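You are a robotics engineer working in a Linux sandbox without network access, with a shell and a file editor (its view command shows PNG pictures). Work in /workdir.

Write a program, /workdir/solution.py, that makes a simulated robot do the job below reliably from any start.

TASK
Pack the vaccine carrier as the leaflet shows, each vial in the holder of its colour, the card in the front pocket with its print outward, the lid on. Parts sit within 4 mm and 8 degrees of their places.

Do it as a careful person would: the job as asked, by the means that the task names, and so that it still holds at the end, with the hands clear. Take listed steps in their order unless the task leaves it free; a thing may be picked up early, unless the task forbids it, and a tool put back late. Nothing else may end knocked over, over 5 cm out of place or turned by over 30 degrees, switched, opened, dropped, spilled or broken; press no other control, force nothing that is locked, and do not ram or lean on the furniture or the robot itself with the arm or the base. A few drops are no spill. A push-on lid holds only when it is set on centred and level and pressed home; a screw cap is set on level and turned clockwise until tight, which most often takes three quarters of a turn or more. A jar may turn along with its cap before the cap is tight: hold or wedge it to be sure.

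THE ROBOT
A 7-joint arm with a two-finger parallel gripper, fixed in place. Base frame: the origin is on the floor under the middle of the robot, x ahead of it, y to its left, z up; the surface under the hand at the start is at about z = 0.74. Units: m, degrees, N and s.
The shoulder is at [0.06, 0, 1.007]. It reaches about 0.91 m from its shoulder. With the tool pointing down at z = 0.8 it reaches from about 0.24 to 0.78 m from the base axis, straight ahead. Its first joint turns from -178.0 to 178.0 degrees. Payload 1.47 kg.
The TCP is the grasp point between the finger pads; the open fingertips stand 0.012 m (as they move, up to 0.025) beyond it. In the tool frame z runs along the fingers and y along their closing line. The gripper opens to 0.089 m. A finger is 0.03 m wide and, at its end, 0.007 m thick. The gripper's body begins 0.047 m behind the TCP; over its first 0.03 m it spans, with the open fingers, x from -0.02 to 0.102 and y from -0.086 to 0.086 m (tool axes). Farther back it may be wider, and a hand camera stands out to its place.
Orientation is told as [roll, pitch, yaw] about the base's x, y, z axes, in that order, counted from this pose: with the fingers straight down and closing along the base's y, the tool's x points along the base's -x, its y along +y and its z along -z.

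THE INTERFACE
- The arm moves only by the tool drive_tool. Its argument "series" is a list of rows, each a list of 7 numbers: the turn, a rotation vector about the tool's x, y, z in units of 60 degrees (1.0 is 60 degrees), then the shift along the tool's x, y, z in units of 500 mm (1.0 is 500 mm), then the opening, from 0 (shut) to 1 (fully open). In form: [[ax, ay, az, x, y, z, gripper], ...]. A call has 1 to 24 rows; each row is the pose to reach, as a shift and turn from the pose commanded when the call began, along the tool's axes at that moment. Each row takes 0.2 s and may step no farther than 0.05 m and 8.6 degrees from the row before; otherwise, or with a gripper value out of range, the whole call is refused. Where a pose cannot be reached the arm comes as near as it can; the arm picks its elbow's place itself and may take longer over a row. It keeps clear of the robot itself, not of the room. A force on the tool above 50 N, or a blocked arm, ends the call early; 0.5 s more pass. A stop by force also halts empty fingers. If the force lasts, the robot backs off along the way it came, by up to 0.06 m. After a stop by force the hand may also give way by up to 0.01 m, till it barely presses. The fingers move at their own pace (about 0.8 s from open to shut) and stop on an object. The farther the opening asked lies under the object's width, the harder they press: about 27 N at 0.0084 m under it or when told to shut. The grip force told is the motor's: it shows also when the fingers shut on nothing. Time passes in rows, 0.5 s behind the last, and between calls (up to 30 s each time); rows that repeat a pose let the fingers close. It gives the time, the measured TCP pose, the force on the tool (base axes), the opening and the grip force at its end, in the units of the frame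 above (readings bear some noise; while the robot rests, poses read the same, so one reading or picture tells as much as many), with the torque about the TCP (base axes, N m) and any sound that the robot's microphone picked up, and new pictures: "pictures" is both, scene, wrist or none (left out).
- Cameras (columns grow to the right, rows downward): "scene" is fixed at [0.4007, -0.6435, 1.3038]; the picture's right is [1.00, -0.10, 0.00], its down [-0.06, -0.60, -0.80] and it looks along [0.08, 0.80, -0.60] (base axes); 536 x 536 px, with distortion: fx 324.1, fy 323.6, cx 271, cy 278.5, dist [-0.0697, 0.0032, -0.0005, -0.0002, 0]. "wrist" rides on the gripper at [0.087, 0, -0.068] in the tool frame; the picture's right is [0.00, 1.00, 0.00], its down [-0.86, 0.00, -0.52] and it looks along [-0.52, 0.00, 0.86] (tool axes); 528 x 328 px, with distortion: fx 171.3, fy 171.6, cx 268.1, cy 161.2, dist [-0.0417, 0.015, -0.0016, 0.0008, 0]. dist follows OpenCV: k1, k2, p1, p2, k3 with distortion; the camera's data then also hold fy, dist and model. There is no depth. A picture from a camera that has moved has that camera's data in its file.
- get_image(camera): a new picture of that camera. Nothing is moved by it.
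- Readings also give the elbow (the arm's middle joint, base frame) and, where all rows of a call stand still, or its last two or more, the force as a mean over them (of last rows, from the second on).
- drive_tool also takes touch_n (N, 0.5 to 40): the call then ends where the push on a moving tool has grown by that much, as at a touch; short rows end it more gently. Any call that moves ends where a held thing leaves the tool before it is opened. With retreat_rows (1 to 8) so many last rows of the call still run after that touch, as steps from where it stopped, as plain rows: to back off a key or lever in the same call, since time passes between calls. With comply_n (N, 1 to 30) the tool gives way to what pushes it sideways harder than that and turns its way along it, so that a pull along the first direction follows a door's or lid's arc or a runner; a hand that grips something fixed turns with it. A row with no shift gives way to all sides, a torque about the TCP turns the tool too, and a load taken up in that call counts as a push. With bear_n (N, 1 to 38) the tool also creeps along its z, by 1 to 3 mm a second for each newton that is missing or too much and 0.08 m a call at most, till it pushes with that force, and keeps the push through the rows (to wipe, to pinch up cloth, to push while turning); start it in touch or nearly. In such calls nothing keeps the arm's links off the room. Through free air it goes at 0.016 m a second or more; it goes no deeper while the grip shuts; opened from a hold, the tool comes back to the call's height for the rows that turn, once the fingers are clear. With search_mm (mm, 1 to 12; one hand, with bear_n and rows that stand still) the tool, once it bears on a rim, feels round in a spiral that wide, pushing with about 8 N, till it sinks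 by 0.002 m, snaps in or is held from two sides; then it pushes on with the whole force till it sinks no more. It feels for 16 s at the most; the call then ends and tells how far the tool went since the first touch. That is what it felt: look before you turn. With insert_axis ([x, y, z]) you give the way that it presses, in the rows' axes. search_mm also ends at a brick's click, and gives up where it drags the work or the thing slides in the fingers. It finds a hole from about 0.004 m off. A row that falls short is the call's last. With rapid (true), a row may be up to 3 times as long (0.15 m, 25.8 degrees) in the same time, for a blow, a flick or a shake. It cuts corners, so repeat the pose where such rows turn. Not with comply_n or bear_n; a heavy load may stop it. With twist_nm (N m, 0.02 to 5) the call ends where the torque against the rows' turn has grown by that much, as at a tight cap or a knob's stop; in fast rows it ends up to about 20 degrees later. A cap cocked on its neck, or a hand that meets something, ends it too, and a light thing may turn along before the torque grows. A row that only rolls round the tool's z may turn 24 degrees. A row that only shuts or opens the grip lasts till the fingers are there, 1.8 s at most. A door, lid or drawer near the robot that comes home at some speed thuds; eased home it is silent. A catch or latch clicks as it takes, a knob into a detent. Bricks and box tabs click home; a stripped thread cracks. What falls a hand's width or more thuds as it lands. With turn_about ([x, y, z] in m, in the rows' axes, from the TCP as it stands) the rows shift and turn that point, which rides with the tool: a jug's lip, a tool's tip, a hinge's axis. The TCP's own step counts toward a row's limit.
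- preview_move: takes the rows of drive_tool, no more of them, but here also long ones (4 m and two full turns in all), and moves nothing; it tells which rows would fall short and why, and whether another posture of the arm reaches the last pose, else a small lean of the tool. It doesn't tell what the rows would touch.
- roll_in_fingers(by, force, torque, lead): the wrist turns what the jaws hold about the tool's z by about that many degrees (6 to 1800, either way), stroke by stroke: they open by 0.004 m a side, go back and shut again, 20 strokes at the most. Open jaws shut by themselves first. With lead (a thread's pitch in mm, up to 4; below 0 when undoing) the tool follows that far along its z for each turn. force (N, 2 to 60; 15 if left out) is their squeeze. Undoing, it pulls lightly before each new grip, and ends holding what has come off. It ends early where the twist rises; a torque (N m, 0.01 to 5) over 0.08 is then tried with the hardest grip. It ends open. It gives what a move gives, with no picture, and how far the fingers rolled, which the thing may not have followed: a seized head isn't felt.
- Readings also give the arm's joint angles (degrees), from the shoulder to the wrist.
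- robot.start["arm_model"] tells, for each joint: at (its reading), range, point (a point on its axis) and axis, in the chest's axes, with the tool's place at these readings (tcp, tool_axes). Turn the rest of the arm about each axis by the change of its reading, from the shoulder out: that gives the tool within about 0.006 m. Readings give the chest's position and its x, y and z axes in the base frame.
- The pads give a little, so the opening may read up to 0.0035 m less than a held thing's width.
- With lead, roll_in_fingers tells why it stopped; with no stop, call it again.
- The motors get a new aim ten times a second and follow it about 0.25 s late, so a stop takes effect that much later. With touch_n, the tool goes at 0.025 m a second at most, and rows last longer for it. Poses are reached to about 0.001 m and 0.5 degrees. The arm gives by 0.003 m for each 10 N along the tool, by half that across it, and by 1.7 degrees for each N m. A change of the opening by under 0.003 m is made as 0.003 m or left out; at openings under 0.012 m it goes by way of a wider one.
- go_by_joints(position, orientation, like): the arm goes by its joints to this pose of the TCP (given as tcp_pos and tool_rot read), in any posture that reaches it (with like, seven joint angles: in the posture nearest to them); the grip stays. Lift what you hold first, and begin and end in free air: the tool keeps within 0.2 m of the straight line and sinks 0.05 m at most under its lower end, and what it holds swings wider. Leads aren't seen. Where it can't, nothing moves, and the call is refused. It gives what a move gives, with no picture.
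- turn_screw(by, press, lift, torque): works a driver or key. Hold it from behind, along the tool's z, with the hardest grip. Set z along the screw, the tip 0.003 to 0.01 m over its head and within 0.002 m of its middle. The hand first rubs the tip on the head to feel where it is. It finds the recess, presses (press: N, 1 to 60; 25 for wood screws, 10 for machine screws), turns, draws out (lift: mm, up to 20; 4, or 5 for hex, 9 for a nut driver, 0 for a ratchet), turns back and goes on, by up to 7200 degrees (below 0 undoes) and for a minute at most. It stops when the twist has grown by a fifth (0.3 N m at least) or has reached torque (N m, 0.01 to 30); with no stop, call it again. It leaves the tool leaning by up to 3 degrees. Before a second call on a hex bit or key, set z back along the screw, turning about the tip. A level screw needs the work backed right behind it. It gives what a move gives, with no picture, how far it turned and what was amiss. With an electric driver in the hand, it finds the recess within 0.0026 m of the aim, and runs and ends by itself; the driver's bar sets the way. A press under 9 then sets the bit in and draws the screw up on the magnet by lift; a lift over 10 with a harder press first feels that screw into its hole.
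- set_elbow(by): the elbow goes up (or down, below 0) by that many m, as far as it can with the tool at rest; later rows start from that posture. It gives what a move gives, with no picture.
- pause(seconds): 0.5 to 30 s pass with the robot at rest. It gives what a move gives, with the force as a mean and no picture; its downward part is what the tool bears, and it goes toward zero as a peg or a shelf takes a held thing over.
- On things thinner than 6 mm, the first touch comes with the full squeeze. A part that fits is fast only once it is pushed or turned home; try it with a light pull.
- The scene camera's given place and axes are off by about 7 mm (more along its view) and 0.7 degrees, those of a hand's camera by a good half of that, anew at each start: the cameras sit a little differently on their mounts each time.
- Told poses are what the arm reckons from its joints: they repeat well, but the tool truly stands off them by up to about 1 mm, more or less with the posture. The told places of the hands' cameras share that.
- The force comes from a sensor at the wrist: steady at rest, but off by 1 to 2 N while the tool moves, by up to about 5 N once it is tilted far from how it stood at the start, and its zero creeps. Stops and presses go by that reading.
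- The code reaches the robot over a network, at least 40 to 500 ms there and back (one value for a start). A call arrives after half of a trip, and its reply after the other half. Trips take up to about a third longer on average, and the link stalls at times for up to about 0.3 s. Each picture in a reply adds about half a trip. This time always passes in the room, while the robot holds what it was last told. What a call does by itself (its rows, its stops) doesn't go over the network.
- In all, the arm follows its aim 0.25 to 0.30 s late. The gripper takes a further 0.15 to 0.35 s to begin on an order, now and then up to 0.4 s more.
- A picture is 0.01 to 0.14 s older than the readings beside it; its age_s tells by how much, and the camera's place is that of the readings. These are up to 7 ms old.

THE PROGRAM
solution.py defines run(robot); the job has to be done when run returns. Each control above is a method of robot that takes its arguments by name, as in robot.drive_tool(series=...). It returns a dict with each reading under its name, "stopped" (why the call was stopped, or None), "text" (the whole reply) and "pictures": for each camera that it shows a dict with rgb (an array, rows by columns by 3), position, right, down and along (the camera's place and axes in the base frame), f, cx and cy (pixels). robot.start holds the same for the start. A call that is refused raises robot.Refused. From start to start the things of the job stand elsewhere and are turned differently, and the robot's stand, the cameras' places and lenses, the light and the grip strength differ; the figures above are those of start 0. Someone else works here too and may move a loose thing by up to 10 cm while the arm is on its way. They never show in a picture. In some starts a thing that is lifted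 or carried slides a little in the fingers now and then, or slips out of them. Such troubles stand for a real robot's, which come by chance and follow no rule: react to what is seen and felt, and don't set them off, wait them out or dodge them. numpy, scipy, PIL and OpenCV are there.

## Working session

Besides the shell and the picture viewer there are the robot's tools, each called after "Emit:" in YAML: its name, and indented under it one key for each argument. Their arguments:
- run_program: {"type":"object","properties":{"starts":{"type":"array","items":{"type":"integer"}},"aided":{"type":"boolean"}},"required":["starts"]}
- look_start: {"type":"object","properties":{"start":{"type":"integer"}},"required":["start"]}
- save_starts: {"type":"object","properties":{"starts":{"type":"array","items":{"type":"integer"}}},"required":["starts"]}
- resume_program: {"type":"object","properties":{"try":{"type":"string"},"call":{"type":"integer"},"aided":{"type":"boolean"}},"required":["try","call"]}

Start 0 reads:
time_s: 0.0
tcp_pos: [0.4429, 0.0721, 1.0662]
tool_rot: [-0.1, -0.1, 0.1]
contact_force: [0.1, 0.0, 0.0]
ft_torque: [-0.01, 0.03, 0.0]
width: 0.0887
gripper_force: 0.1
joint angles: [86.1, -38.7, -54.7, 116.5, -30.8, 88.6, -140.8]
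elbow: [0.0918, -0.162, 1.2551]
chest position: [0.0001, -0.0, 1.0069]
chest axes: [[1.0, 0.0, 0.0], [0.0, 1.0, 0.0], [0.0, 0.0, 1.0]]
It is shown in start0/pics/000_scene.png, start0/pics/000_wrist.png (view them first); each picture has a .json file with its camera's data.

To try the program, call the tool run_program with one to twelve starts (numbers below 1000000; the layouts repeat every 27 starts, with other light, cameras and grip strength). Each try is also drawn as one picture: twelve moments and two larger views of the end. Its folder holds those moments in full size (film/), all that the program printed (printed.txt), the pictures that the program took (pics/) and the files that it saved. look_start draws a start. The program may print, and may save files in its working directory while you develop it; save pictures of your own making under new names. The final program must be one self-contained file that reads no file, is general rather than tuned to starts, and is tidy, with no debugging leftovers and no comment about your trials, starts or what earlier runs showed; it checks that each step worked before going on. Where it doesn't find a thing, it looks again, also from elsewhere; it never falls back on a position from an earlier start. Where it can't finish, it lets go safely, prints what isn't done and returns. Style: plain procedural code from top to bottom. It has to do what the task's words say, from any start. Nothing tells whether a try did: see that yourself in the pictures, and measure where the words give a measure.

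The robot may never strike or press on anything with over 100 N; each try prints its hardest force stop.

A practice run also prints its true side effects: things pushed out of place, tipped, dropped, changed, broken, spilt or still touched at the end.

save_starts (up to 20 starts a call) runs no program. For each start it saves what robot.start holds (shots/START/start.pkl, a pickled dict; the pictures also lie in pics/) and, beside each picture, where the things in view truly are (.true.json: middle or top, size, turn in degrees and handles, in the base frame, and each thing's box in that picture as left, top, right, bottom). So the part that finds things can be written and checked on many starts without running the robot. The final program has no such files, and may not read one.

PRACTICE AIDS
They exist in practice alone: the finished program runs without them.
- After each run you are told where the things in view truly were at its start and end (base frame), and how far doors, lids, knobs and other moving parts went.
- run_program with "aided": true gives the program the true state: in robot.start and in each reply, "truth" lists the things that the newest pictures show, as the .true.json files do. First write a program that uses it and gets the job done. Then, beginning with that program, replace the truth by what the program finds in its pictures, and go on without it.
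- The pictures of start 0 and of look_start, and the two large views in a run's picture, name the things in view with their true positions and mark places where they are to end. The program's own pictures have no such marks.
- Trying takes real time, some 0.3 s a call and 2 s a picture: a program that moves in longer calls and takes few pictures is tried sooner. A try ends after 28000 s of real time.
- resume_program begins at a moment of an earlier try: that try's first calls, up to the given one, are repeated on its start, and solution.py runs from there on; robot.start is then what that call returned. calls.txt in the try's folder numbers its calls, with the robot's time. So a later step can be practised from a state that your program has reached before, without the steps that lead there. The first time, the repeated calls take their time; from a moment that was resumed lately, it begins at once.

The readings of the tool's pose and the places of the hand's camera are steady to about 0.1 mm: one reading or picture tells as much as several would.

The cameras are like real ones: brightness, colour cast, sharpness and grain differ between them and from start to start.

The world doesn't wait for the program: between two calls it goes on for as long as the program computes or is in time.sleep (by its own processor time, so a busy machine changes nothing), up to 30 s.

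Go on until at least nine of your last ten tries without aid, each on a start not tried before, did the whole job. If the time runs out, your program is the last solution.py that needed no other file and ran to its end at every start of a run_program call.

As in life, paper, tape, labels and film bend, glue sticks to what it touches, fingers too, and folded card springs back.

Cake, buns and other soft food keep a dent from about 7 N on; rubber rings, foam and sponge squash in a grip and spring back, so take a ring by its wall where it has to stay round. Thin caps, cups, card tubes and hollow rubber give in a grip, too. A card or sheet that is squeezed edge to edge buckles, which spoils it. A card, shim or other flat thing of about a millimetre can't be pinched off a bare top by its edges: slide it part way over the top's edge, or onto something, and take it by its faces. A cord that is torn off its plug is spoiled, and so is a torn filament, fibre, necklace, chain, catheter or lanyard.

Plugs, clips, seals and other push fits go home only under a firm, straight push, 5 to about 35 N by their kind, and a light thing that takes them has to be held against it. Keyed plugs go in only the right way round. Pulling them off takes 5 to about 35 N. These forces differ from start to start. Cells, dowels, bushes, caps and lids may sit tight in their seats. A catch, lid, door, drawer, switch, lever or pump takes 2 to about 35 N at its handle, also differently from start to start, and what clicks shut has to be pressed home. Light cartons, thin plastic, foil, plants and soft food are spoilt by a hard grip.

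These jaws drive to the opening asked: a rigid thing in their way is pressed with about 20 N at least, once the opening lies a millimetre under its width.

```bash
cd /workdir; ls -laR . | head -50; cat start0/pics/*.json; nproc; python3 -c "import cv2, scipy, numpy; print(cv2.__version__, scipy.__version__, numpy.__version__)"
```

```text
.:
total 16
drwxr-xr-x  4 agent agent 4096 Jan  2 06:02 .
drwxr-xr-x 22 root  root  4096 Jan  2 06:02 ..
drwxr-xr-x  2 agent agent 4096 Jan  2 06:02 pics
drwxr-xr-x  3 agent agent 4096 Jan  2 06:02 start0

./pics:
total 8
drwxr-xr-x 2 agent agent 4096 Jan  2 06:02 .
drwxr-xr-x 4 agent agent 4096 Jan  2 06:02 ..

./start0:
total 12
drwxr-xr-x 3 agent agent 4096 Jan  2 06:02 .
drwxr-xr-x 4 agent agent 4096 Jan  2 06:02 ..
drwxr-xr-x 2 agent agent 4096 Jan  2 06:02 pics

./start0/pics:
total 772
drwxr-xr-x 2 agent agent   4096 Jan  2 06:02 .
drwxr-xr-x 3 agent agent   4096 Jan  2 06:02 ..
-rw-r--r-- 1 agent agent    276 Jan  1  1970 000_scene.json
-rw-r--r-- 1 agent agent 487923 Jan  1  1970 000_scene.png
-rw-r--r-- 1 agent agent    273 Jan  1  1970 000_wrist.json
-rw-r--r-- 1 agent agent 279913 Jan  1  1970 000_wrist.png
{"position": [0.4007, -0.6435, 1.3038], "right": [0.9951, -0.0986, 0.0], "down": [-0.059, -0.5957, -0.801], "along": [0.079, 0.7971, -0.5986], "f": 324.1, "cx": 271.0, "cy": 278.5, "fy": 323.6, "dist": [-0.0697, 0.0032, -0.0005, -0.0002, 0], "model": "radial", "age_s": 0.091}{"position": [0.3561, 0.0719, 1.1336], "right": [-0.0008, 1.0, -0.0013], "down": [0.855, 0.0014, 0.5186], "along": [0.5186, -0.0007, -0.855], "f": 171.3, "cx": 268.1, "cy": 161.2, "fy": 171.6, "dist": [-0.0417, 0.015, -0.0016, 0.0008, 0], "model": "radial", "age_s": 0.101}2
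4.12.0 1.16.1 2.3.5
```

View /workdir/start0/pics/000_scene.png

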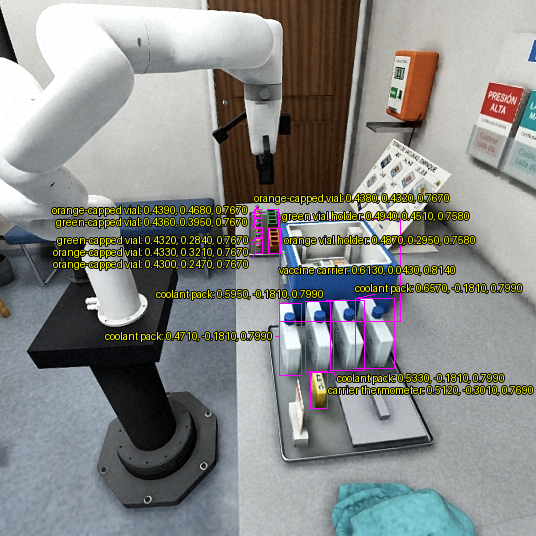

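View /workdir/start0/pics/000_wrist.png

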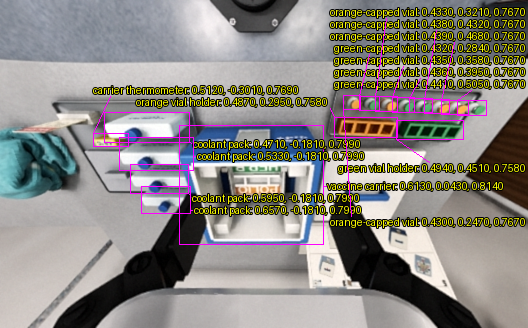

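Emit:
save_starts:
  starts: [0,1,2,3,4,5,6,7,8,9,10,11,12,13,14,15,16,17,18,19]

```text
shots/0: start.pkl, pics/000_scene.true.json, pics/000_wrist.true.json
shots/1: start.pkl, pics/000_scene.true.json, pics/000_wrist.true.json
shots/2: start.pkl, pics/000_scene.true.json, pics/000_wrist.true.json
shots/3: start.pkl, pics/000_scene.true.json, pics/000_wrist.true.json
shots/4: start.pkl, pics/000_scene.true.json, pics/000_wrist.true.json
shots/5: start.pkl, pics/000_scene.true.json, pics/000_wrist.true.json
shots/6: start.pkl, pics/000_scene.true.json, pics/000_wrist.true.json
shots/7: start.pkl, pics/000_scene.true.json, pics/000_wrist.true.json
shots/8: start.pkl, pics/000_scene.true.json, pics/000_wrist.true.json
shots/9: start.pkl, pics/000_scene.true.json, pics/000_wrist.true.json
shots/10: start.pkl, pics/000_scene.true.json, pics/000_wrist.true.json
shots/11: start.pkl, pics/000_scene.true.json, pics/000_wrist.true.json
shots/12: start.pkl, pics/000_scene.true.json, pics/000_wrist.true.json
shots/13: start.pkl, pics/000_scene.true.json, pics/000_wrist.true.json
shots/14: start.pkl, pics/000_scene.true.json, pics/000_wrist.true.json
shots/15: start.pkl, pics/000_scene.true.json, pics/000_wrist.true.json
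shots/16: start.pkl, pics/000_scene.true.json, pics/000_wrist.true.json
shots/17: start.pkl, pics/000_scene.true.json, pics/000_wrist.true.json
shots/18: start.pkl, pics/000_scene.true.json, pics/000_wrist.true.json
shots/19: start.pkl, pics/000_scene.true.json, pics/000_wrist.true.json
```

Emit:
look_start:
  start: 1

```text
time_s: 0.0
tcp_pos: [0.4188, -0.0146, 1.0742]
tool_rot: [0.0, 0.0, 0.0]
contact_force: [-0.1, 0.0, 0.0]
ft_torque: [0.0, -0.02, 0.0]
width: 0.0888
gripper_force: 0.1
joint angles: [-83.4, -51.4, 50.9, 118.9, 37.8, 97.5, 139.9]
elbow: [0.0759, 0.212, 1.2161]
chest position: [0.0, 0.0, 1.007]
chest axes: [[1.0, 0.0, 0.0], [0.0, 1.0, 0.0], [0.0, 0.0, 1.0]]
pictures: runs/002_start1/pics/000_scene.png, runs/002_start1/pics/000_wrist.png
```

```bash
cd /workdir; ls -R shots/0; cat shots/0/pics/000_scene.true.json; echo; cat shots/0/pics/000_wrist.true.json; python3 -c "
import pickle
d=pickle.load(open('shots/0/start.pkl','rb'))
for k,v in d.items():
    if k!='pictures': print(k,v)
for k,v in d['pictures'].items():
    print(k,{a:(b if a!='rgb' else b.shape) for a,b in v.items()})
"
```

```text
shots/0:
pics
start.pkl

shots/0/pics:
000_scene.json
000_scene.png
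000_scene.true.json
000_wrist.json
000_wrist.png
000_wrist.true.json
{"time_s": 0.0, "things": [{"name": "vaccine carrier", "centre": [0.613, 0.043, 0.814], "size": [0.25, 0.257, 0.148], "yaw": -89.0, "tilt": 0, "foot_top_z": [0.74, 0.888], "box": [279, 219, 400, 321]}, {"name": "coolant pack", "centre": [0.471, -0.181, 0.799], "size": [0.133, 0.03, 0.11], "yaw": -90.0, "tilt": 0, "foot_top_z": [0.744, 0.854], "box": [279, 303, 301, 375]}, {"name": "coolant pack", "centre": [0.533, -0.181, 0.799], "size": [0.133, 0.03, 0.11], "yaw": -90.0, "tilt": 0, "foot_top_z": [0.744, 0.854], "box": [305, 301, 333, 372]}, {"name": "coolant pack", "centre": [0.595, -0.181, 0.799], "size": [0.133, 0.03, 0.11], "yaw": -90.0, "tilt": 0, "foot_top_z": [0.744, 0.854], "box": [330, 300, 364, 370]}, {"name": "coolant pack", "centre": [0.657, -0.181, 0.799], "size": [0.133, 0.03, 0.11], "yaw": -90.0, "tilt": 0, "foot_top_z": [0.744, 0.854], "box": [355, 298, 394, 368]}, {"name": "green vial holder", "centre": [0.494, 0.451, 0.758], "size": [0.126, 0.034, 0.028], "yaw": -92.0, "tilt": 0, "foot_top_z": [0.744, 0.772], "box": [267, 209, 278, 228]}, {"name": "green-capped vial", "centre": [0.441, 0.505, 0.767], "size": [0.022, 0.022, 0.047], "yaw": -122.0, "tilt": 0, "foot_top_z": [0.744, 0.791]}, {"name": "green-capped vial", "centre": [0.436, 0.395, 0.767], "size": [0.022, 0.022, 0.047], "yaw": -97.0, "tilt": 0, "foot_top_z": [0.744, 0.791], "box": [254, 217, 261, 227]}, {"name": "green-capped vial", "centre": [0.435, 0.358, 0.767], "size": [0.022, 0.022, 0.047], "yaw": -72.0, "tilt": 0, "foot_top_z": [0.744, 0.791]}, {"name": "green-capped vial", "centre": [0.432, 0.284, 0.767], "size": [0.022, 0.022, 0.047], "yaw": -47.0, "tilt": 0, "foot_top_z": [0.744, 0.791], "box": [255, 232, 262, 243]},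 {"name": "orange vial holder", "centre": [0.487, 0.295, 0.758], "size": [0.126, 0.034, 0.028], "yaw": -92.0, "tilt": 0, "foot_top_z": [0.744, 0.772], "box": [268, 228, 280, 253]}, {"name": "orange-capped vial", "centre": [0.439, 0.468, 0.767], "size": [0.022, 0.022, 0.047], "yaw": -122.0, "tilt": 0, "foot_top_z": [0.744, 0.791], "box": [254, 209, 261, 218]}, {"name": "orange-capped vial", "centre": [0.438, 0.432, 0.767], "size": [0.022, 0.022, 0.047], "yaw": -97.0, "tilt": 0, "foot_top_z": [0.744, 0.791], "box": [254, 213, 261, 222]}, {"name": "orange-capped vial", "centre": [0.433, 0.321, 0.767], "size": [0.022, 0.022, 0.047], "yaw": -72.0, "tilt": 0, "foot_top_z": [0.744, 0.791], "box": [255, 228, 262, 237]}, {"name": "orange-capped vial", "centre": [0.43, 0.247, 0.767], "size": [0.022, 0.022, 0.047], "yaw": -47.0, "tilt": 0, "foot_top_z": [0.744, 0.791], "box": [255, 238, 262, 253]}, {"name": "carrier thermometer", "centre": [0.512, -0.301, 0.769], "size": [0.05, 0.018, 0.05], "yaw": -90.0, "tilt": 0, "foot_top_z": [0.744, 0.794], "box": [310, 371, 327, 408]}]}
{"time_s": 0.0, "things": [{"name": "vaccine carrier", "centre": [0.613, 0.043, 0.814], "size": [0.25, 0.257, 0.148], "yaw": -89.0, "tilt": 0, "foot_top_z": [0.74, 0.888], "box": [179, 125, 323, 244]}, {"name": "coolant pack", "centre": [0.471, -0.181, 0.799], "size": [0.133, 0.03, 0.11], "yaw": -90.0, "tilt": 0, "foot_top_z": [0.744, 0.854], "box": [104, 112, 189, 142]}, {"name": "coolant pack", "centre": [0.533, -0.181, 0.799], "size": [0.133, 0.03, 0.11], "yaw": -90.0, "tilt": 0, "foot_top_z": [0.744, 0.854], "box": [119, 137, 193, 170]}, {"name": "coolant pack", "centre": [0.595, -0.181, 0.799], "size": [0.133, 0.03, 0.11], "yaw": -90.0, "tilt": 0, "foot_top_z": [0.744, 0.854], "box": [130, 164, 188, 193]},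 {"name": "coolant pack", "centre": [0.657, -0.181, 0.799], "size": [0.133, 0.03, 0.11], "yaw": -90.0, "tilt": 0, "foot_top_z": [0.744, 0.854], "box": [141, 186, 190, 213]}, {"name": "green vial holder", "centre": [0.494, 0.451, 0.758], "size": [0.126, 0.034, 0.028], "yaw": -92.0, "tilt": 0, "foot_top_z": [0.744, 0.772], "box": [396, 120, 463, 139]}, {"name": "green-capped vial", "centre": [0.441, 0.505, 0.767], "size": [0.022, 0.022, 0.047], "yaw": -122.0, "tilt": 0, "foot_top_z": [0.744, 0.791], "box": [457, 100, 486, 115]}, {"name": "green-capped vial", "centre": [0.436, 0.395, 0.767], "size": [0.022, 0.022, 0.047], "yaw": -97.0, "tilt": 0, "foot_top_z": [0.744, 0.791], "box": [409, 98, 432, 112]}, {"name": "green-capped vial", "centre": [0.435, 0.358, 0.767], "size": [0.022, 0.022, 0.047], "yaw": -72.0, "tilt": 0, "foot_top_z": [0.744, 0.791], "box": [392, 97, 414, 112]}, {"name": "green-capped vial", "centre": [0.432, 0.284, 0.767], "size": [0.022, 0.022, 0.047], "yaw": -47.0, "tilt": 0, "foot_top_z": [0.744, 0.791], "box": [359, 96, 379, 110]}, {"name": "orange vial holder", "centre": [0.487, 0.295, 0.758], "size": [0.126, 0.034, 0.028], "yaw": -92.0, "tilt": 0, "foot_top_z": [0.744, 0.772], "box": [334, 117, 397, 137]}, {"name": "orange-capped vial", "centre": [0.439, 0.468, 0.767], "size": [0.022, 0.022, 0.047], "yaw": -122.0, "tilt": 0, "foot_top_z": [0.744, 0.791], "box": [441, 100, 468, 114]}, {"name": "orange-capped vial", "centre": [0.438, 0.432, 0.767], "size": [0.022, 0.022, 0.047], "yaw": -97.0, "tilt": 0, "foot_top_z": [0.744, 0.791], "box": [424, 99, 449, 113]}, {"name": "orange-capped vial", "centre": [0.433, 0.321, 0.767], "size": [0.022, 0.022, 0.047], "yaw": -72.0, "tilt": 0, "foot_top_z": [0.744, 0.791], "box": [375, 96, 397, 111]}, {"name": "orange-capped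 vial", "centre": [0.43, 0.247, 0.767], "size": [0.022, 0.022, 0.047], "yaw": -47.0, "tilt": 0, "foot_top_z": [0.744, 0.791], "box": [343, 95, 360, 109]}, {"name": "carrier thermometer", "centre": [0.512, -0.301, 0.769], "size": [0.05, 0.018, 0.05], "yaw": -90.0, "tilt": 0, "foot_top_z": [0.744, 0.794], "box": [93, 133, 128, 146]}]}stopped None
text time_s: 0.0
tcp_pos: [0.4429, 0.0721, 1.0662]
tool_rot: [-0.1, -0.1, 0.1]
contact_force: [0.1, 0.0, 0.0]
ft_torque: [-0.01, 0.03, 0.0]
width: 0.0887
gripper_force: 0.1
joint angles: [86.1, -38.7, -54.7, 116.5, -30.8, 88.6, -140.8]
elbow: [0.0918, -0.162, 1.2551]
chest position: [0.0001, -0.0, 1.0069]
chest axes: [[1.0, 0.0, 0.0], [0.0, 1.0, 0.0], [0.0, 0.0, 1.0]]
time_s 0.0
tcp_pos [0.4429, 0.0721, 1.0662]
tool_rot [-0.1, -0.1, 0.1]
contact_force [0.1, 0.0, 0.0]
ft_torque [-0.01, 0.03, 0.0]
width 0.0887
gripper_force 0.1
joint angles [86.1, -38.7, -54.7, 116.5, -30.8, 88.6, -140.8]
elbow [0.0918, -0.162, 1.2551]
chest position [0.0001, -0.0, 1.0069]
chest axes [[1.0, 0.0, 0.0], [0.0, 1.0, 0.0], [0.0, 0.0, 1.0]]
arm_model {'at': [86.11, -38.72, -54.65, 116.49, -30.85, 88.61, -140.85], 'range': [[-175.0, 175.0], [-116.0, 118.0], [-175.0, 175.0], [-3.0, 181.0], [-175.0, 175.0], [-95.0, 178.0], [-175.0, 175.0]], 'point': [[0.06, 0.0, 0.0], [0.06, 0.0, 0.0], [0.0476, -0.1828, 0.2286], [0.0919, -0.1621, 0.2476], [0.3835, 0.0247, 0.306], [0.3835, 0.0247, 0.306], [0.4425, 0.0725, 0.209]], 'axis': [[0.0, 0.0, 1.0], [-0.9977, 0.0679, 0.0], [-0.0425, -0.624, 0.7802], [-0.534, 0.6742, 0.5102], [0.7747, 0.6319, -0.0241], [-0.6321, 0.7749, -0.0028], [0.0019, -0.0021, -1.0]], 'slides': [False, False, False, False, False, False, False], 'tcp': [0.4428, 0.0722, 0.0592], 'tool_axes': [[-1.0, -0.0009, -0.0019], [-0.0009, 1.0, -0.0021], [0.0019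, -0.0021, -1.0]]}
scene {'position': array([ 0.4007, -0.6435,  1.3038]), 'right': array([ 0.9951, -0.0986,  0.    ]), 'down': array([-0.059 , -0.5957, -0.801 ]), 'along': array([ 0.079 ,  0.7971, -0.5986]), 'f': 324.1, 'cx': 271.0, 'cy': 278.5, 'fy': 323.6, 'dist': array([-0.0697,  0.0032, -0.0005, -0.0002,  0.    ]), 'model': 'radial', 'age_s': 0.091, 'rgb': (536, 536, 3)}
wrist {'position': array([0.3561, 0.0719, 1.1336]), 'right': array([-8.0e-04,  1.0e+00, -1.3e-03]), 'down': array([0.855 , 0.0014, 0.5186]), 'along': array([ 5.186e-01, -7.000e-04, -8.550e-01]), 'f': 171.3, 'cx': 268.1, 'cy': 161.2, 'fy': 171.6, 'dist': array([-0.0417,  0.015 , -0.0016,  0.0008,  0.    ]), 'model': 'radial', 'age_s': 0.101, 'rgb': (328, 528, 3)}
```

View /workdir/runs/002_start1/pics/000_scene.png

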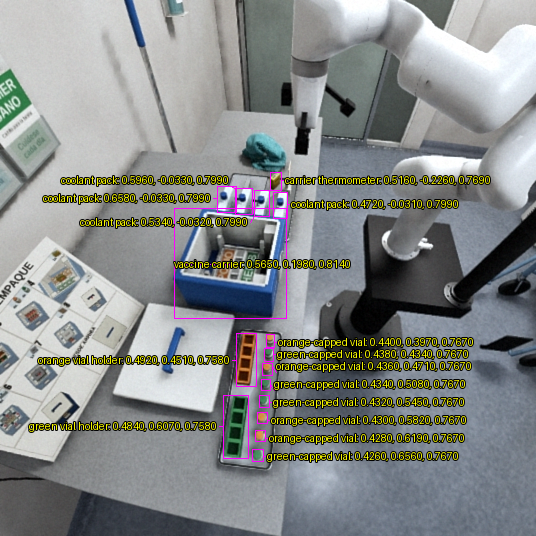

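View /workdir/runs/002_start1/pics/000_wrist.png

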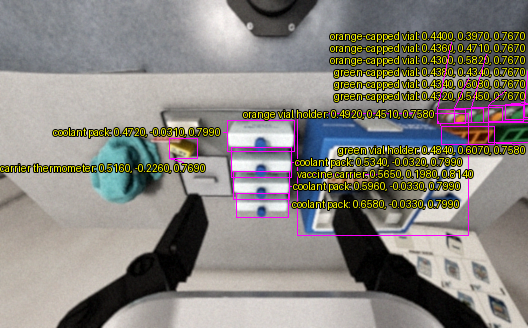

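```bash
cd /workdir; cat > montage.py <<'E'
import sys,cv2,numpy as np
def montage(files,out,cols,scale=1.0):
    ims=[cv2.imread(f) if isinstance(f,str) else f for f in files]
    ims=[cv2.resize(i,None,fx=scale,fy=scale,interpolation=cv2.INTER_CUBIC if scale>1 else cv2.INTER_AREA) for i in ims]
    h=max(i.shape[0] for i in ims);w=max(i.shape[1] for i in ims)
    rows=(len(ims)+cols-1)//cols
    M=np.zeros((rows*h,cols*w,3),np.uint8)
    for k,i in enumerate(ims):
        M[k//cols*h:k//cols*h+i.shape[0],k%cols*w:k%cols*w+i.shape[1]]=i
    cv2.imwrite(out,M)
if __name__=='__main__':
    montage(sys.argv[4:],sys.argv[1],int(sys.argv[2]),float(sys.argv[3]))
E
mkdir -p v; python3 montage.py v/a.png 3 1 $(for i in 0 1 2 3 4 5 6 7 8; do echo shots/$i/pics/000_scene.png; done)
python3 - <<'E'
import json,pickle
for s in range(20):
    d=pickle.load(open(f'shots/{s}/start.pkl','rb'))
    t={}
    for c in ['scene','wrist']:
        for th in json.load(open(f'shots/{s}/pics/000_{c}.true.json'))['things']:
            t[(th['name'],tuple(th['centre']))]=th
    print(s,'tcp',d['tcp_pos'],'cam',d['pictures']['scene']['position'],d['pictures']['scene']['rgb'].shape,d['pictures']['wrist']['rgb'].shape, d['chest position'])
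    for k,th in sorted(t.items()):
        if 'capped' in k[0]: continue
        print('    ',th['name'],th['centre'],th['size'],th['yaw'])
    print('     vials',sum('capped' in k[0] for k in t))
E
```

```text
0 tcp [0.4429, 0.0721, 1.0662] cam [ 0.4007 -0.6435  1.3038] (536, 536, 3) (328, 528, 3) [0.0001, -0.0, 1.0069]
     carrier thermometer [0.512, -0.301, 0.769] [0.05, 0.018, 0.05] -90.0
     coolant pack [0.471, -0.181, 0.799] [0.133, 0.03, 0.11] -90.0
     coolant pack [0.533, -0.181, 0.799] [0.133, 0.03, 0.11] -90.0
     coolant pack [0.595, -0.181, 0.799] [0.133, 0.03, 0.11] -90.0
     coolant pack [0.657, -0.181, 0.799] [0.133, 0.03, 0.11] -90.0
     green vial holder [0.494, 0.451, 0.758] [0.126, 0.034, 0.028] -92.0
     orange vial holder [0.487, 0.295, 0.758] [0.126, 0.034, 0.028] -92.0
     vaccine carrier [0.613, 0.043, 0.814] [0.25, 0.257, 0.148] -89.0
     vials 8
1 tcp [0.4188, -0.0146, 1.0742] cam [0.4006 0.6458 1.4618] (536, 536, 3) (328, 528, 3) [0.0, 0.0, 1.007]
     carrier thermometer [0.516, -0.226, 0.769] [0.05, 0.018, 0.05] -117.0
     coolant pack [0.472, -0.031, 0.799] [0.133, 0.03, 0.11] -91.0
     coolant pack [0.534, -0.032, 0.799] [0.133, 0.03, 0.11] -91.0
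     coolant pack [0.596, -0.033, 0.799] [0.133, 0.03, 0.11] -91.0
     coolant pack [0.658, -0.033, 0.799] [0.133, 0.03, 0.11] -91.0
     green vial holder [0.484, 0.607, 0.758] [0.126, 0.034, 0.028] -87.0
     orange vial holder [0.492, 0.451, 0.758] [0.126, 0.034, 0.028] -87.0
     vaccine carrier [0.565, 0.198, 0.814] [0.25, 0.257, 0.148] -91.0
     vials 8
2 tcp [0.4363, 0.294, 1.1145] cam [0.0551 0.4967 1.4632] (536, 536, 3) (328, 528, 3) [-0.0001, 0.0003, 1.007]
     carrier thermometer [0.412, -0.3, 0.769] [0.05, 0.018, 0.05] 35.0
     coolant pack [0.422, -0.185, 0.799] [0.133, 0.03, 0.11] -90.0
     coolant pack [0.484, -0.185, 0.799] [0.133, 0.03, 0.11] -90.0
     coolant pack [0.546, -0.185, 0.799] [0.133, 0.03, 0.11] -90.0
     coolant pack [0.608, -0.185, 0.799] [0.133, 0.03, 0.11] -90.0
     green vial holder [0.444, 0.436, 0.758] [0.126, 0.034, 0.028] -92.0
     orange vial holder [0.439, 0.281, 0.758] [0.126, 0.034, 0.028] -92.0
     vaccine carrier [0.524, 0.049, 0.814] [0.25, 0.257, 0.148] -87.0
     vials 8
3 tcp [0.4016, 0.3521, 1.04] cam [ 0.0547 -0.495   1.3043] (536, 536, 3) (328, 528, 3) [-0.0002, 0.0001, 1.007]
     carrier thermometer [0.508, -0.319, 0.765] [0.05, 0.018, 0.05] -86.0
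     coolant pack [0.573, -0.142, 0.799] [0.133, 0.03, 0.11] -90.0
     coolant pack [0.635, -0.141, 0.799] [0.133, 0.03, 0.11] -90.0
     coolant pack [0.697, -0.141, 0.799] [0.133, 0.03, 0.11] -90.0
     coolant pack [0.759, -0.14, 0.799] [0.133, 0.03, 0.11] -90.0
     green vial holder [0.585, 0.483, 0.758] [0.126, 0.034, 0.028] -88.0
     orange vial holder [0.59, 0.327, 0.758] [0.126, 0.034, 0.028] -88.0
     vaccine carrier [0.694, 0.093, 0.814] [0.25, 0.257, 0.148] -89.0
     vials 8
4 tcp [0.4649, 0.0671, 1.0745] cam [ 0.3991 -0.4943  1.3028] (536, 536, 3) (328, 528, 3) [0.0, 0.0001, 1.007]
     carrier thermometer [0.463, -0.205, 0.769] [0.05, 0.018, 0.05] -90.0
     coolant pack [0.422, -0.085, 0.799] [0.133, 0.03, 0.11] -90.0
     coolant pack [0.484, -0.085, 0.799] [0.133, 0.03, 0.11] -90.0
     coolant pack [0.546, -0.085, 0.799] [0.133, 0.03, 0.11] -90.0
     coolant pack [0.608, -0.085, 0.799] [0.133, 0.03, 0.11] -90.0
     green vial holder [0.432, 0.538, 0.758] [0.126, 0.034, 0.028] -90.0
     orange vial holder [0.432, 0.382, 0.758] [0.126, 0.034, 0.028] -90.0
     vaccine carrier [0.572, 0.148, 0.814] [0.25, 0.257, 0.148] -88.0
     vials 8
5 tcp [0.4546, 0.0083, 1.0692] cam [0.0562 0.6463 1.4649] (536, 536, 3) (328, 528, 3) [-0.0, -0.0, 1.0071]
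     carrier thermometer [0.448, -0.068, 0.765] [0.05, 0.018, 0.05] -85.0
     coolant pack [0.522, -0.185, 0.799] [0.133, 0.03, 0.11] -90.0
     coolant pack [0.584, -0.185, 0.799] [0.133, 0.03, 0.11] -90.0
     coolant pack [0.646, -0.185, 0.799] [0.133, 0.03, 0.11] -90.0
     coolant pack [0.708, -0.185, 0.799] [0.133, 0.03, 0.11] -90.0
     green vial holder [0.541, 0.457, 0.758] [0.126, 0.034, 0.028] -94.0
     orange vial holder [0.53, 0.302, 0.758] [0.126, 0.034, 0.028] -94.0
     vaccine carrier [0.655, 0.05, 0.814] [0.25, 0.257, 0.148] -90.0
     vials 8
6 tcp [0.3878, -0.0589, 1.0529] cam [0.3999 0.4952 1.4583] (536, 536, 3) (328, 528, 3) [-0.0001, 0.0001, 1.007]
     carrier thermometer [0.524, -0.107, 0.769] [0.05, 0.018, 0.05] 77.0
     coolant pack [0.472, 0.015, 0.799] [0.133, 0.03, 0.11] -90.0
     coolant pack [0.534, 0.015, 0.799] [0.133, 0.03, 0.11] -90.0
     coolant pack [0.596, 0.015, 0.799] [0.133, 0.03, 0.11] -90.0
     coolant pack [0.658, 0.015, 0.799] [0.133, 0.03, 0.11] -90.0
     green vial holder [0.482, 0.638, 0.758] [0.126, 0.034, 0.028] -90.0
     orange vial holder [0.482, 0.482, 0.758] [0.126, 0.034, 0.028] -90.0
     vaccine carrier [0.607, 0.241, 0.814] [0.25, 0.257, 0.148] -91.0
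     vials 8
7 tcp [0.4229, 0.0432, 1.0494] cam [0.2209 0.6459 1.4616] (536, 536, 3) (328, 528, 3) [-0.0, 0.0, 1.007]
     carrier thermometer [0.472, -0.211, 0.769] [0.05, 0.018, 0.05] -93.0
     coolant pack [0.422, -0.035, 0.799] [0.133, 0.03, 0.11] -90.0
     coolant pack [0.484, -0.035, 0.799] [0.133, 0.03, 0.11] -90.0
     coolant pack [0.546, -0.035, 0.799] [0.133, 0.03, 0.11] -90.0
     coolant pack [0.608, -0.035, 0.799] [0.133, 0.03, 0.11] -90.0
     green vial holder [0.43, 0.598, 0.758] [0.126, 0.034, 0.028] -87.0
     orange vial holder [0.437, 0.442, 0.758] [0.126, 0.034, 0.028] -87.0
     vaccine carrier [0.524, 0.196, 0.814] [0.25, 0.257, 0.148] -92.0
     vials 8
8 tcp [0.3594, -0.0076, 1.1087] cam [ 0.4013 -0.4945  1.3027] (536, 536, 3) (328, 528, 3) [-0.0, 0.0001, 1.007]
     carrier thermometer [0.563, -0.305, 0.769] [0.05, 0.018, 0.05] -90.0
     coolant pack [0.522, -0.185, 0.799] [0.133, 0.03, 0.11] -90.0
     coolant pack [0.584, -0.185, 0.799] [0.133, 0.03, 0.11] -90.0
     coolant pack [0.646, -0.185, 0.799] [0.133, 0.03, 0.11] -90.0
     coolant pack [0.708, -0.185, 0.799] [0.133, 0.03, 0.11] -90.0
     green vial holder [0.54, 0.459, 0.758] [0.126, 0.034, 0.028] -94.0
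     orange vial holder [0.529, 0.303, 0.758] [0.126, 0.034, 0.028] -94.0
     vaccine carrier [0.672, 0.04, 0.814] [0.25, 0.257, 0.148] -91.0
     vials 8
9 tcp [0.3883, 0.2139, 1.0877] cam [ 0.0546 -0.496   1.4633] (536, 536, 3) (328, 528, 3) [-0.0001, -0.0002, 1.0069]
     carrier thermometer [0.613, -0.305, 0.769] [0.05, 0.018, 0.05] -90.0
     coolant pack [0.572, -0.185, 0.799] [0.133, 0.03, 0.11] -90.0
     coolant pack [0.634, -0.185, 0.799] [0.133, 0.03, 0.11] -90.0
     coolant pack [0.696, -0.185, 0.799] [0.133, 0.03, 0.11] -90.0
     coolant pack [0.758, -0.185, 0.799] [0.133, 0.03, 0.11] -90.0
     green vial holder [0.584, 0.437, 0.758] [0.126, 0.034, 0.028] -92.0
     orange vial holder [0.579, 0.281, 0.758] [0.126, 0.034, 0.028] -92.0
     vaccine carrier [0.678, 0.049, 0.814] [0.25, 0.257, 0.148] -87.0
     vials 8
10 tcp [0.4201, 0.3299, 1.0515] cam [0.0525 0.4976 1.4612] (536, 536, 3) (328, 528, 3) [0.0001, -0.0, 1.007]
     carrier thermometer [0.511, -0.135, 0.769] [0.05, 0.018, 0.05] 170.0
     coolant pack [0.522, -0.035, 0.799] [0.133, 0.03, 0.11] -90.0
     coolant pack [0.584, -0.035, 0.799] [0.133, 0.03, 0.11] -90.0
     coolant pack [0.646, -0.035, 0.799] [0.133, 0.03, 0.11] -90.0
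     coolant pack [0.708, -0.035, 0.799] [0.133, 0.03, 0.11] -90.0
     green vial holder [0.542, 0.571, 0.758] [0.126, 0.034, 0.028] -90.0
     orange vial holder [0.541, 0.415, 0.758] [0.126, 0.034, 0.028] -90.0
     vaccine carrier [0.644, 0.189, 0.814] [0.25, 0.257, 0.148] -90.0
     vials 8
11 tcp [0.2399, 0.3559, 1.0678] cam [ 0.0542 -0.4948  1.304 ] (536, 536, 3) (328, 528, 3) [0.0002, -0.0, 1.007]
     carrier thermometer [0.584, -0.188, 0.769] [0.05, 0.018, 0.05] -11.0
     coolant pack [0.572, -0.085, 0.799] [0.133, 0.03, 0.11] -90.0
     coolant pack [0.634, -0.085, 0.799] [0.133, 0.03, 0.11] -90.0
     coolant pack [0.696, -0.085, 0.799] [0.133, 0.03, 0.11] -90.0
     coolant pack [0.758, -0.085, 0.799] [0.133, 0.03, 0.11] -90.0
     green vial holder [0.592, 0.558, 0.758] [0.126, 0.034, 0.028] -90.0
     orange vial holder [0.592, 0.402, 0.758] [0.126, 0.034, 0.028] -90.0
     vaccine carrier [0.713, 0.146, 0.814] [0.25, 0.257, 0.148] -91.0
     vials 8
12 tcp [0.3649, 0.3863, 1.0824] cam [ 0.0546 -0.4954  1.4638] (536, 536, 3) (328, 528, 3) [0.0001, 0.0001, 1.0069]
     carrier thermometer [0.563, -0.255, 0.769] [0.05, 0.018, 0.05] -90.0
     coolant pack [0.522, -0.135, 0.799] [0.133, 0.03, 0.11] -90.0
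     coolant pack [0.584, -0.135, 0.799] [0.133, 0.03, 0.11] -90.0
     coolant pack [0.646, -0.135, 0.799] [0.133, 0.03, 0.11] -90.0
     coolant pack [0.708, -0.135, 0.799] [0.133, 0.03, 0.11] -90.0
     green vial holder [0.545, 0.499, 0.758] [0.126, 0.034, 0.028] -90.0
     orange vial holder [0.546, 0.343, 0.758] [0.126, 0.034, 0.028] -90.0
     vaccine carrier [0.65, 0.098, 0.814] [0.25, 0.257, 0.148] -93.0
     vials 8
13 tcp [0.3829, -0.0808, 1.0539] cam [ 0.4003 -0.644   1.3031] (536, 536, 3) (328, 528, 3) [0.0001, 0.0, 1.007]
     carrier thermometer [0.505, -0.243, 0.769] [0.05, 0.018, 0.05] -47.0
     coolant pack [0.472, -0.135, 0.799] [0.133, 0.03, 0.11] -90.0
     coolant pack [0.534, -0.135, 0.799] [0.133, 0.03, 0.11] -90.0
     coolant pack [0.596, -0.135, 0.799] [0.133, 0.03, 0.11] -90.0
     coolant pack [0.658, -0.135, 0.799] [0.133, 0.03, 0.11] -90.0
     green vial holder [0.482, 0.488, 0.758] [0.126, 0.034, 0.028] -90.0
     orange vial holder [0.482, 0.332, 0.758] [0.126, 0.034, 0.028] -90.0
     vaccine carrier [0.603, 0.094, 0.814] [0.25, 0.257, 0.148] -88.0
     vials 8
14 tcp [0.4419, -0.185, 1.0583] cam [0.0539 0.4961 1.4627] (536, 536, 3) (328, 528, 3) [0.0, 0.0001, 1.007]
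     carrier thermometer [0.514, -0.275, 0.769] [0.05, 0.018, 0.05] 69.0
     coolant pack [0.472, -0.135, 0.799] [0.133, 0.03, 0.11] -90.0
     coolant pack [0.534, -0.135, 0.799] [0.133, 0.03, 0.11] -90.0
     coolant pack [0.596, -0.135, 0.799] [0.133, 0.03, 0.11] -90.0
     coolant pack [0.658, -0.135, 0.799] [0.133, 0.03, 0.11] -90.0
     green vial holder [0.487, 0.5, 0.758] [0.126, 0.034, 0.028] -92.0
     orange vial holder [0.482, 0.344, 0.758] [0.126, 0.034, 0.028] -92.0
     vaccine carrier [0.605, 0.1, 0.814] [0.25, 0.257, 0.148] -90.0
     vials 8
15 tcp [0.3561, 0.0738, 1.099] cam [ 0.4006 -0.494   1.3032] (536, 536, 3) (328, 528, 3) [0.0001, 0.0003, 1.0071]
     carrier thermometer [0.513, -0.188, 0.769] [0.05, 0.018, 0.05] 159.0
     coolant pack [0.472, -0.085, 0.799] [0.133, 0.03, 0.11] -90.0
     coolant pack [0.534, -0.085, 0.799] [0.133, 0.03, 0.11] -90.0
     coolant pack [0.596, -0.085, 0.799] [0.133, 0.03, 0.11] -90.0
     coolant pack [0.658, -0.085, 0.799] [0.133, 0.03, 0.11] -90.0
     green vial holder [0.487, 0.571, 0.758] [0.126, 0.034, 0.028] -91.0
     orange vial holder [0.485, 0.415, 0.758] [0.126, 0.034, 0.028] -91.0
     vaccine carrier [0.595, 0.154, 0.814] [0.25, 0.257, 0.148] -87.0
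     vials 8
16 tcp [0.4021, -0.0425, 1.0929] cam [ 0.0528 -0.4957  1.4623] (536, 536, 3) (328, 528, 3) [-0.0001, -0.0, 1.007]
     carrier thermometer [0.604, -0.248, 0.769] [0.05, 0.018, 0.05] 129.0
     coolant pack [0.572, -0.085, 0.799] [0.133, 0.03, 0.11] -90.0
     coolant pack [0.634, -0.085, 0.799] [0.133, 0.03, 0.11] -90.0
     coolant pack [0.696, -0.085, 0.799] [0.133, 0.03, 0.11] -90.0
     coolant pack [0.758, -0.085, 0.799] [0.133, 0.03, 0.11] -90.0
     green vial holder [0.582, 0.538, 0.758] [0.126, 0.034, 0.028] -90.0
     orange vial holder [0.582, 0.382, 0.758] [0.126, 0.034, 0.028] -90.0
     vaccine carrier [0.69, 0.153, 0.814] [0.25, 0.257, 0.148] -93.0
     vials 8
17 tcp [0.3717, 0.1251, 1.1177] cam [ 0.3997 -0.6434  1.464 ] (536, 536, 3) (328, 528, 3) [0.0, -0.0001, 1.007]
     carrier thermometer [0.504, -0.241, 0.769] [0.05, 0.018, 0.05] -164.0
     coolant pack [0.472, -0.135, 0.799] [0.133, 0.03, 0.11] -90.0
     coolant pack [0.534, -0.135, 0.799] [0.133, 0.03, 0.11] -90.0
     coolant pack [0.596, -0.135, 0.799] [0.133, 0.03, 0.11] -90.0
     coolant pack [0.658, -0.135, 0.799] [0.133, 0.03, 0.11] -90.0
     green vial holder [0.483, 0.483, 0.758] [0.126, 0.034, 0.028] -92.0
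     orange vial holder [0.477, 0.327, 0.758] [0.126, 0.034, 0.028] -92.0
     vaccine carrier [0.6, 0.096, 0.814] [0.25, 0.257, 0.148] -88.0
     vials 8
18 tcp [0.2721, 0.3207, 1.0613] cam [ 0.0527 -0.6442  1.4636] (536, 536, 3) (328, 528, 3) [-0.0, -0.0002, 1.007]
     carrier thermometer [0.516, -0.24, 0.769] [0.05, 0.018, 0.05] 102.0
     coolant pack [0.522, -0.135, 0.799] [0.133, 0.03, 0.11] -90.0
     coolant pack [0.584, -0.135, 0.799] [0.133, 0.03, 0.11] -90.0
     coolant pack [0.646, -0.135, 0.799] [0.133, 0.03, 0.11] -90.0
     coolant pack [0.708, -0.135, 0.799] [0.133, 0.03, 0.11] -90.0
     green vial holder [0.539, 0.506, 0.758] [0.126, 0.034, 0.028] -90.0
     orange vial holder [0.54, 0.35, 0.758] [0.126, 0.034, 0.028] -90.0
     vaccine carrier [0.664, 0.099, 0.814] [0.25, 0.257, 0.148] -88.0
     vials 8
19 tcp [0.3547, 0.1953, 1.1069] cam [ 0.0565 -0.4961  1.3058] (536, 536, 3) (328, 528, 3) [0.0, -0.0001, 1.0072]
     carrier thermometer [0.613, -0.377, 0.769] [0.05, 0.018, 0.05] -117.0
     coolant pack [0.572, -0.185, 0.799] [0.133, 0.03, 0.11] -90.0
     coolant pack [0.634, -0.185, 0.799] [0.133, 0.03, 0.11] -90.0
     coolant pack [0.696, -0.185, 0.799] [0.133, 0.03, 0.11] -90.0
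     coolant pack [0.758, -0.185, 0.799] [0.133, 0.03, 0.11] -90.0
     green vial holder [0.591, 0.439, 0.758] [0.126, 0.034, 0.028] -89.0
     orange vial holder [0.593, 0.283, 0.758] [0.126, 0.034, 0.028] -89.0
     vaccine carrier [0.679, 0.044, 0.814] [0.25, 0.257, 0.148] -88.0
     vials 8
```

View /workdir/v/a.png

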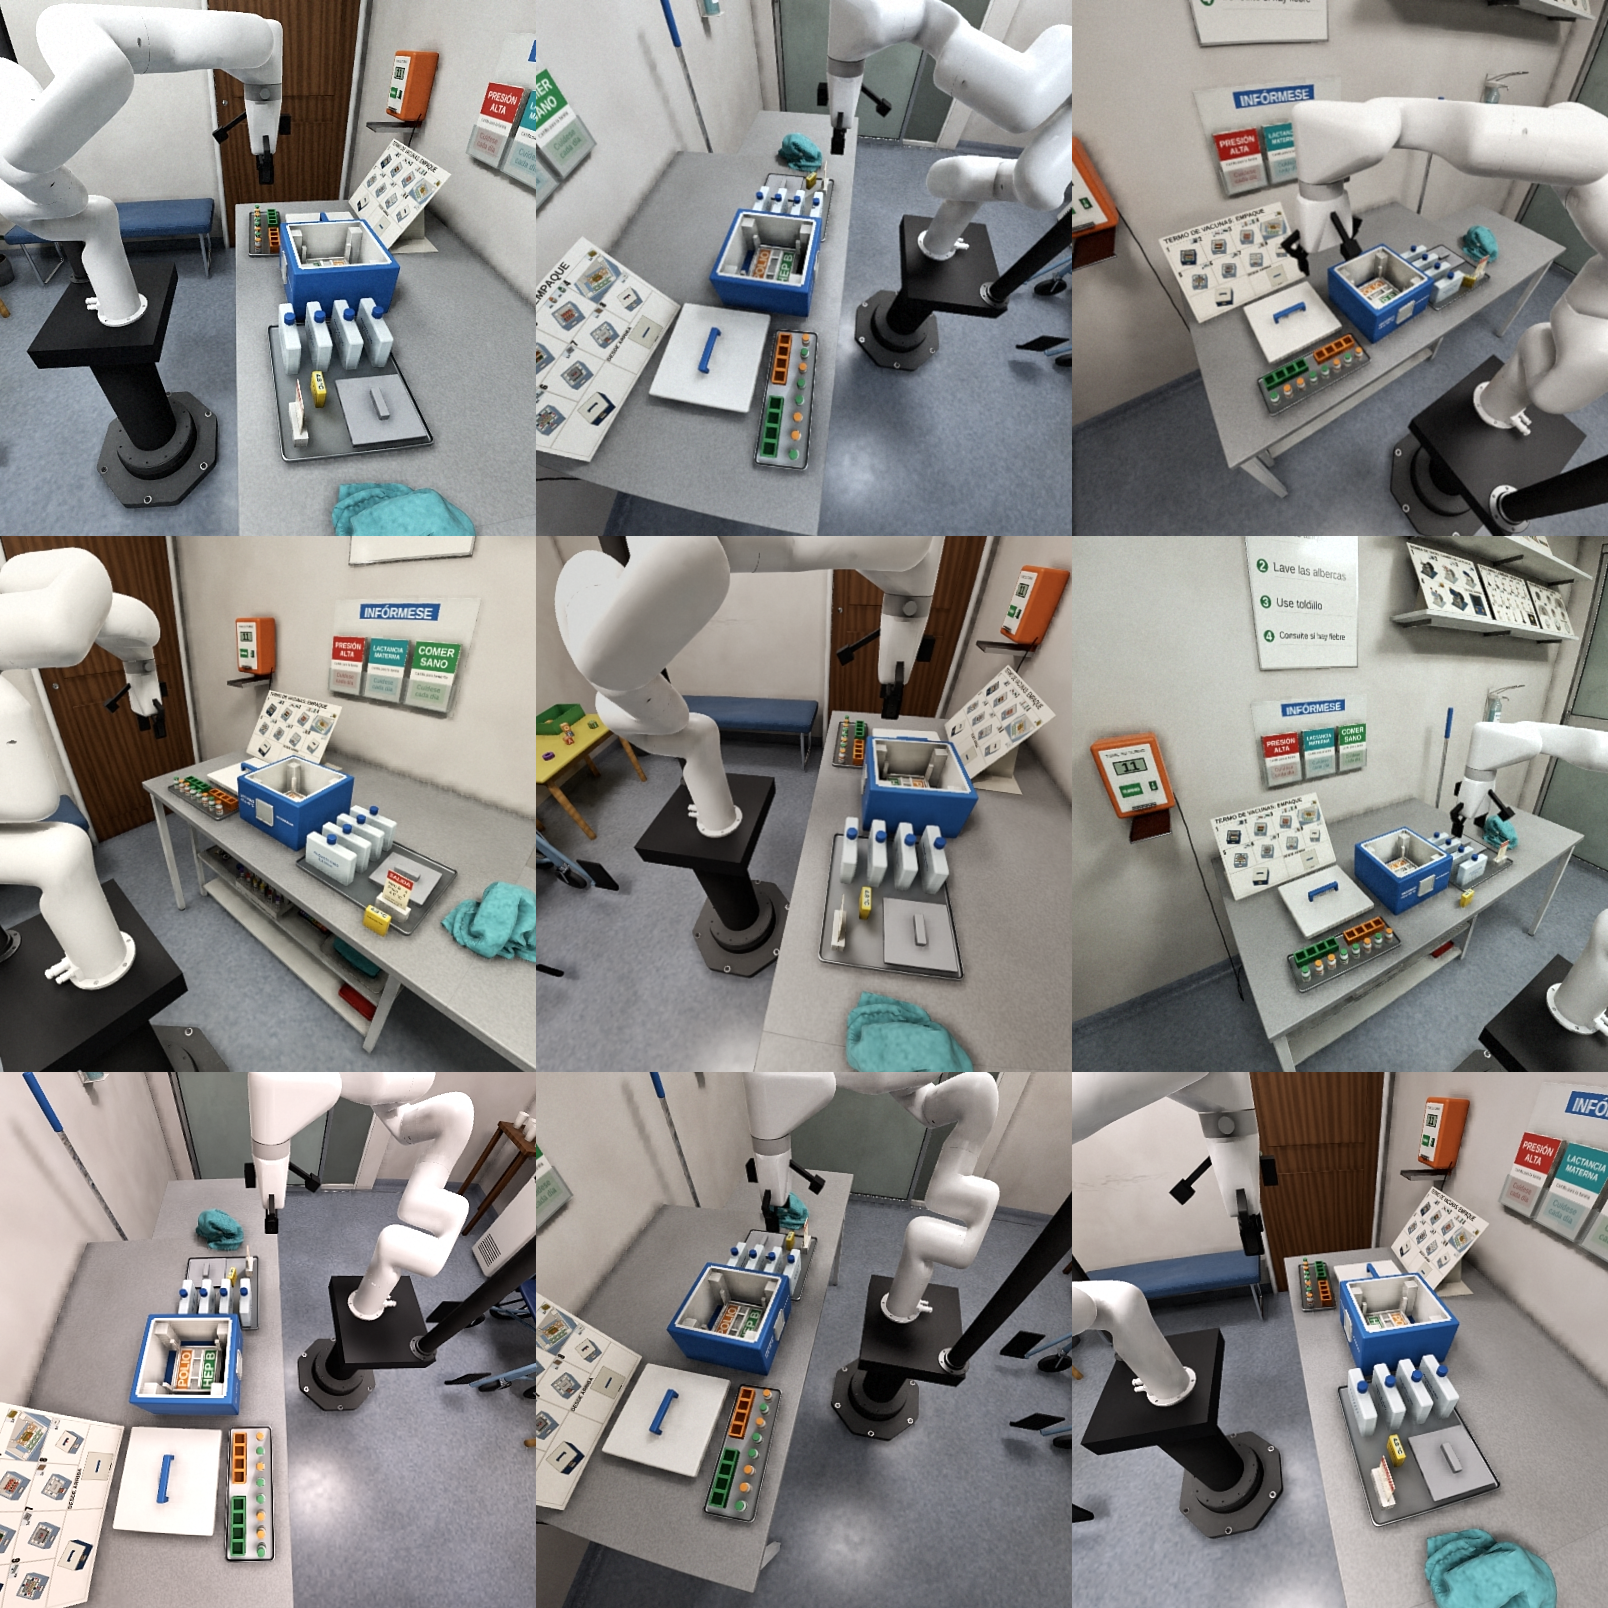

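Emit:
save_starts:
  starts: [20,21,22,23,24,25,26,27,28]

```text
shots/20: start.pkl, pics/000_scene.true.json, pics/000_wrist.true.json
shots/21: start.pkl, pics/000_scene.true.json, pics/000_wrist.true.json
shots/22: start.pkl, pics/000_scene.true.json, pics/000_wrist.true.json
shots/23: start.pkl, pics/000_scene.true.json, pics/000_wrist.true.json
shots/24: start.pkl, pics/000_scene.true.json, pics/000_wrist.true.json
shots/25: start.pkl, pics/000_scene.true.json, pics/000_wrist.true.json
shots/26: start.pkl, pics/000_scene.true.json, pics/000_wrist.true.json
shots/27: start.pkl, pics/000_scene.true.json, pics/000_wrist.true.json
shots/28: start.pkl, pics/000_scene.true.json, pics/000_wrist.true.json
```

```bash
cd /workdir; python3 montage.py v/a.png 3 1 $(for i in 9 10 11 12 13 14 15 16 17; do echo shots/$i/pics/000_scene.png; done);python3 montage.py v/b.png 3 1 $(for i in 18 19 20 21 22 23 24 25 26; do echo shots/$i/pics/000_scene.png; done)
```

```text
(no output)
```

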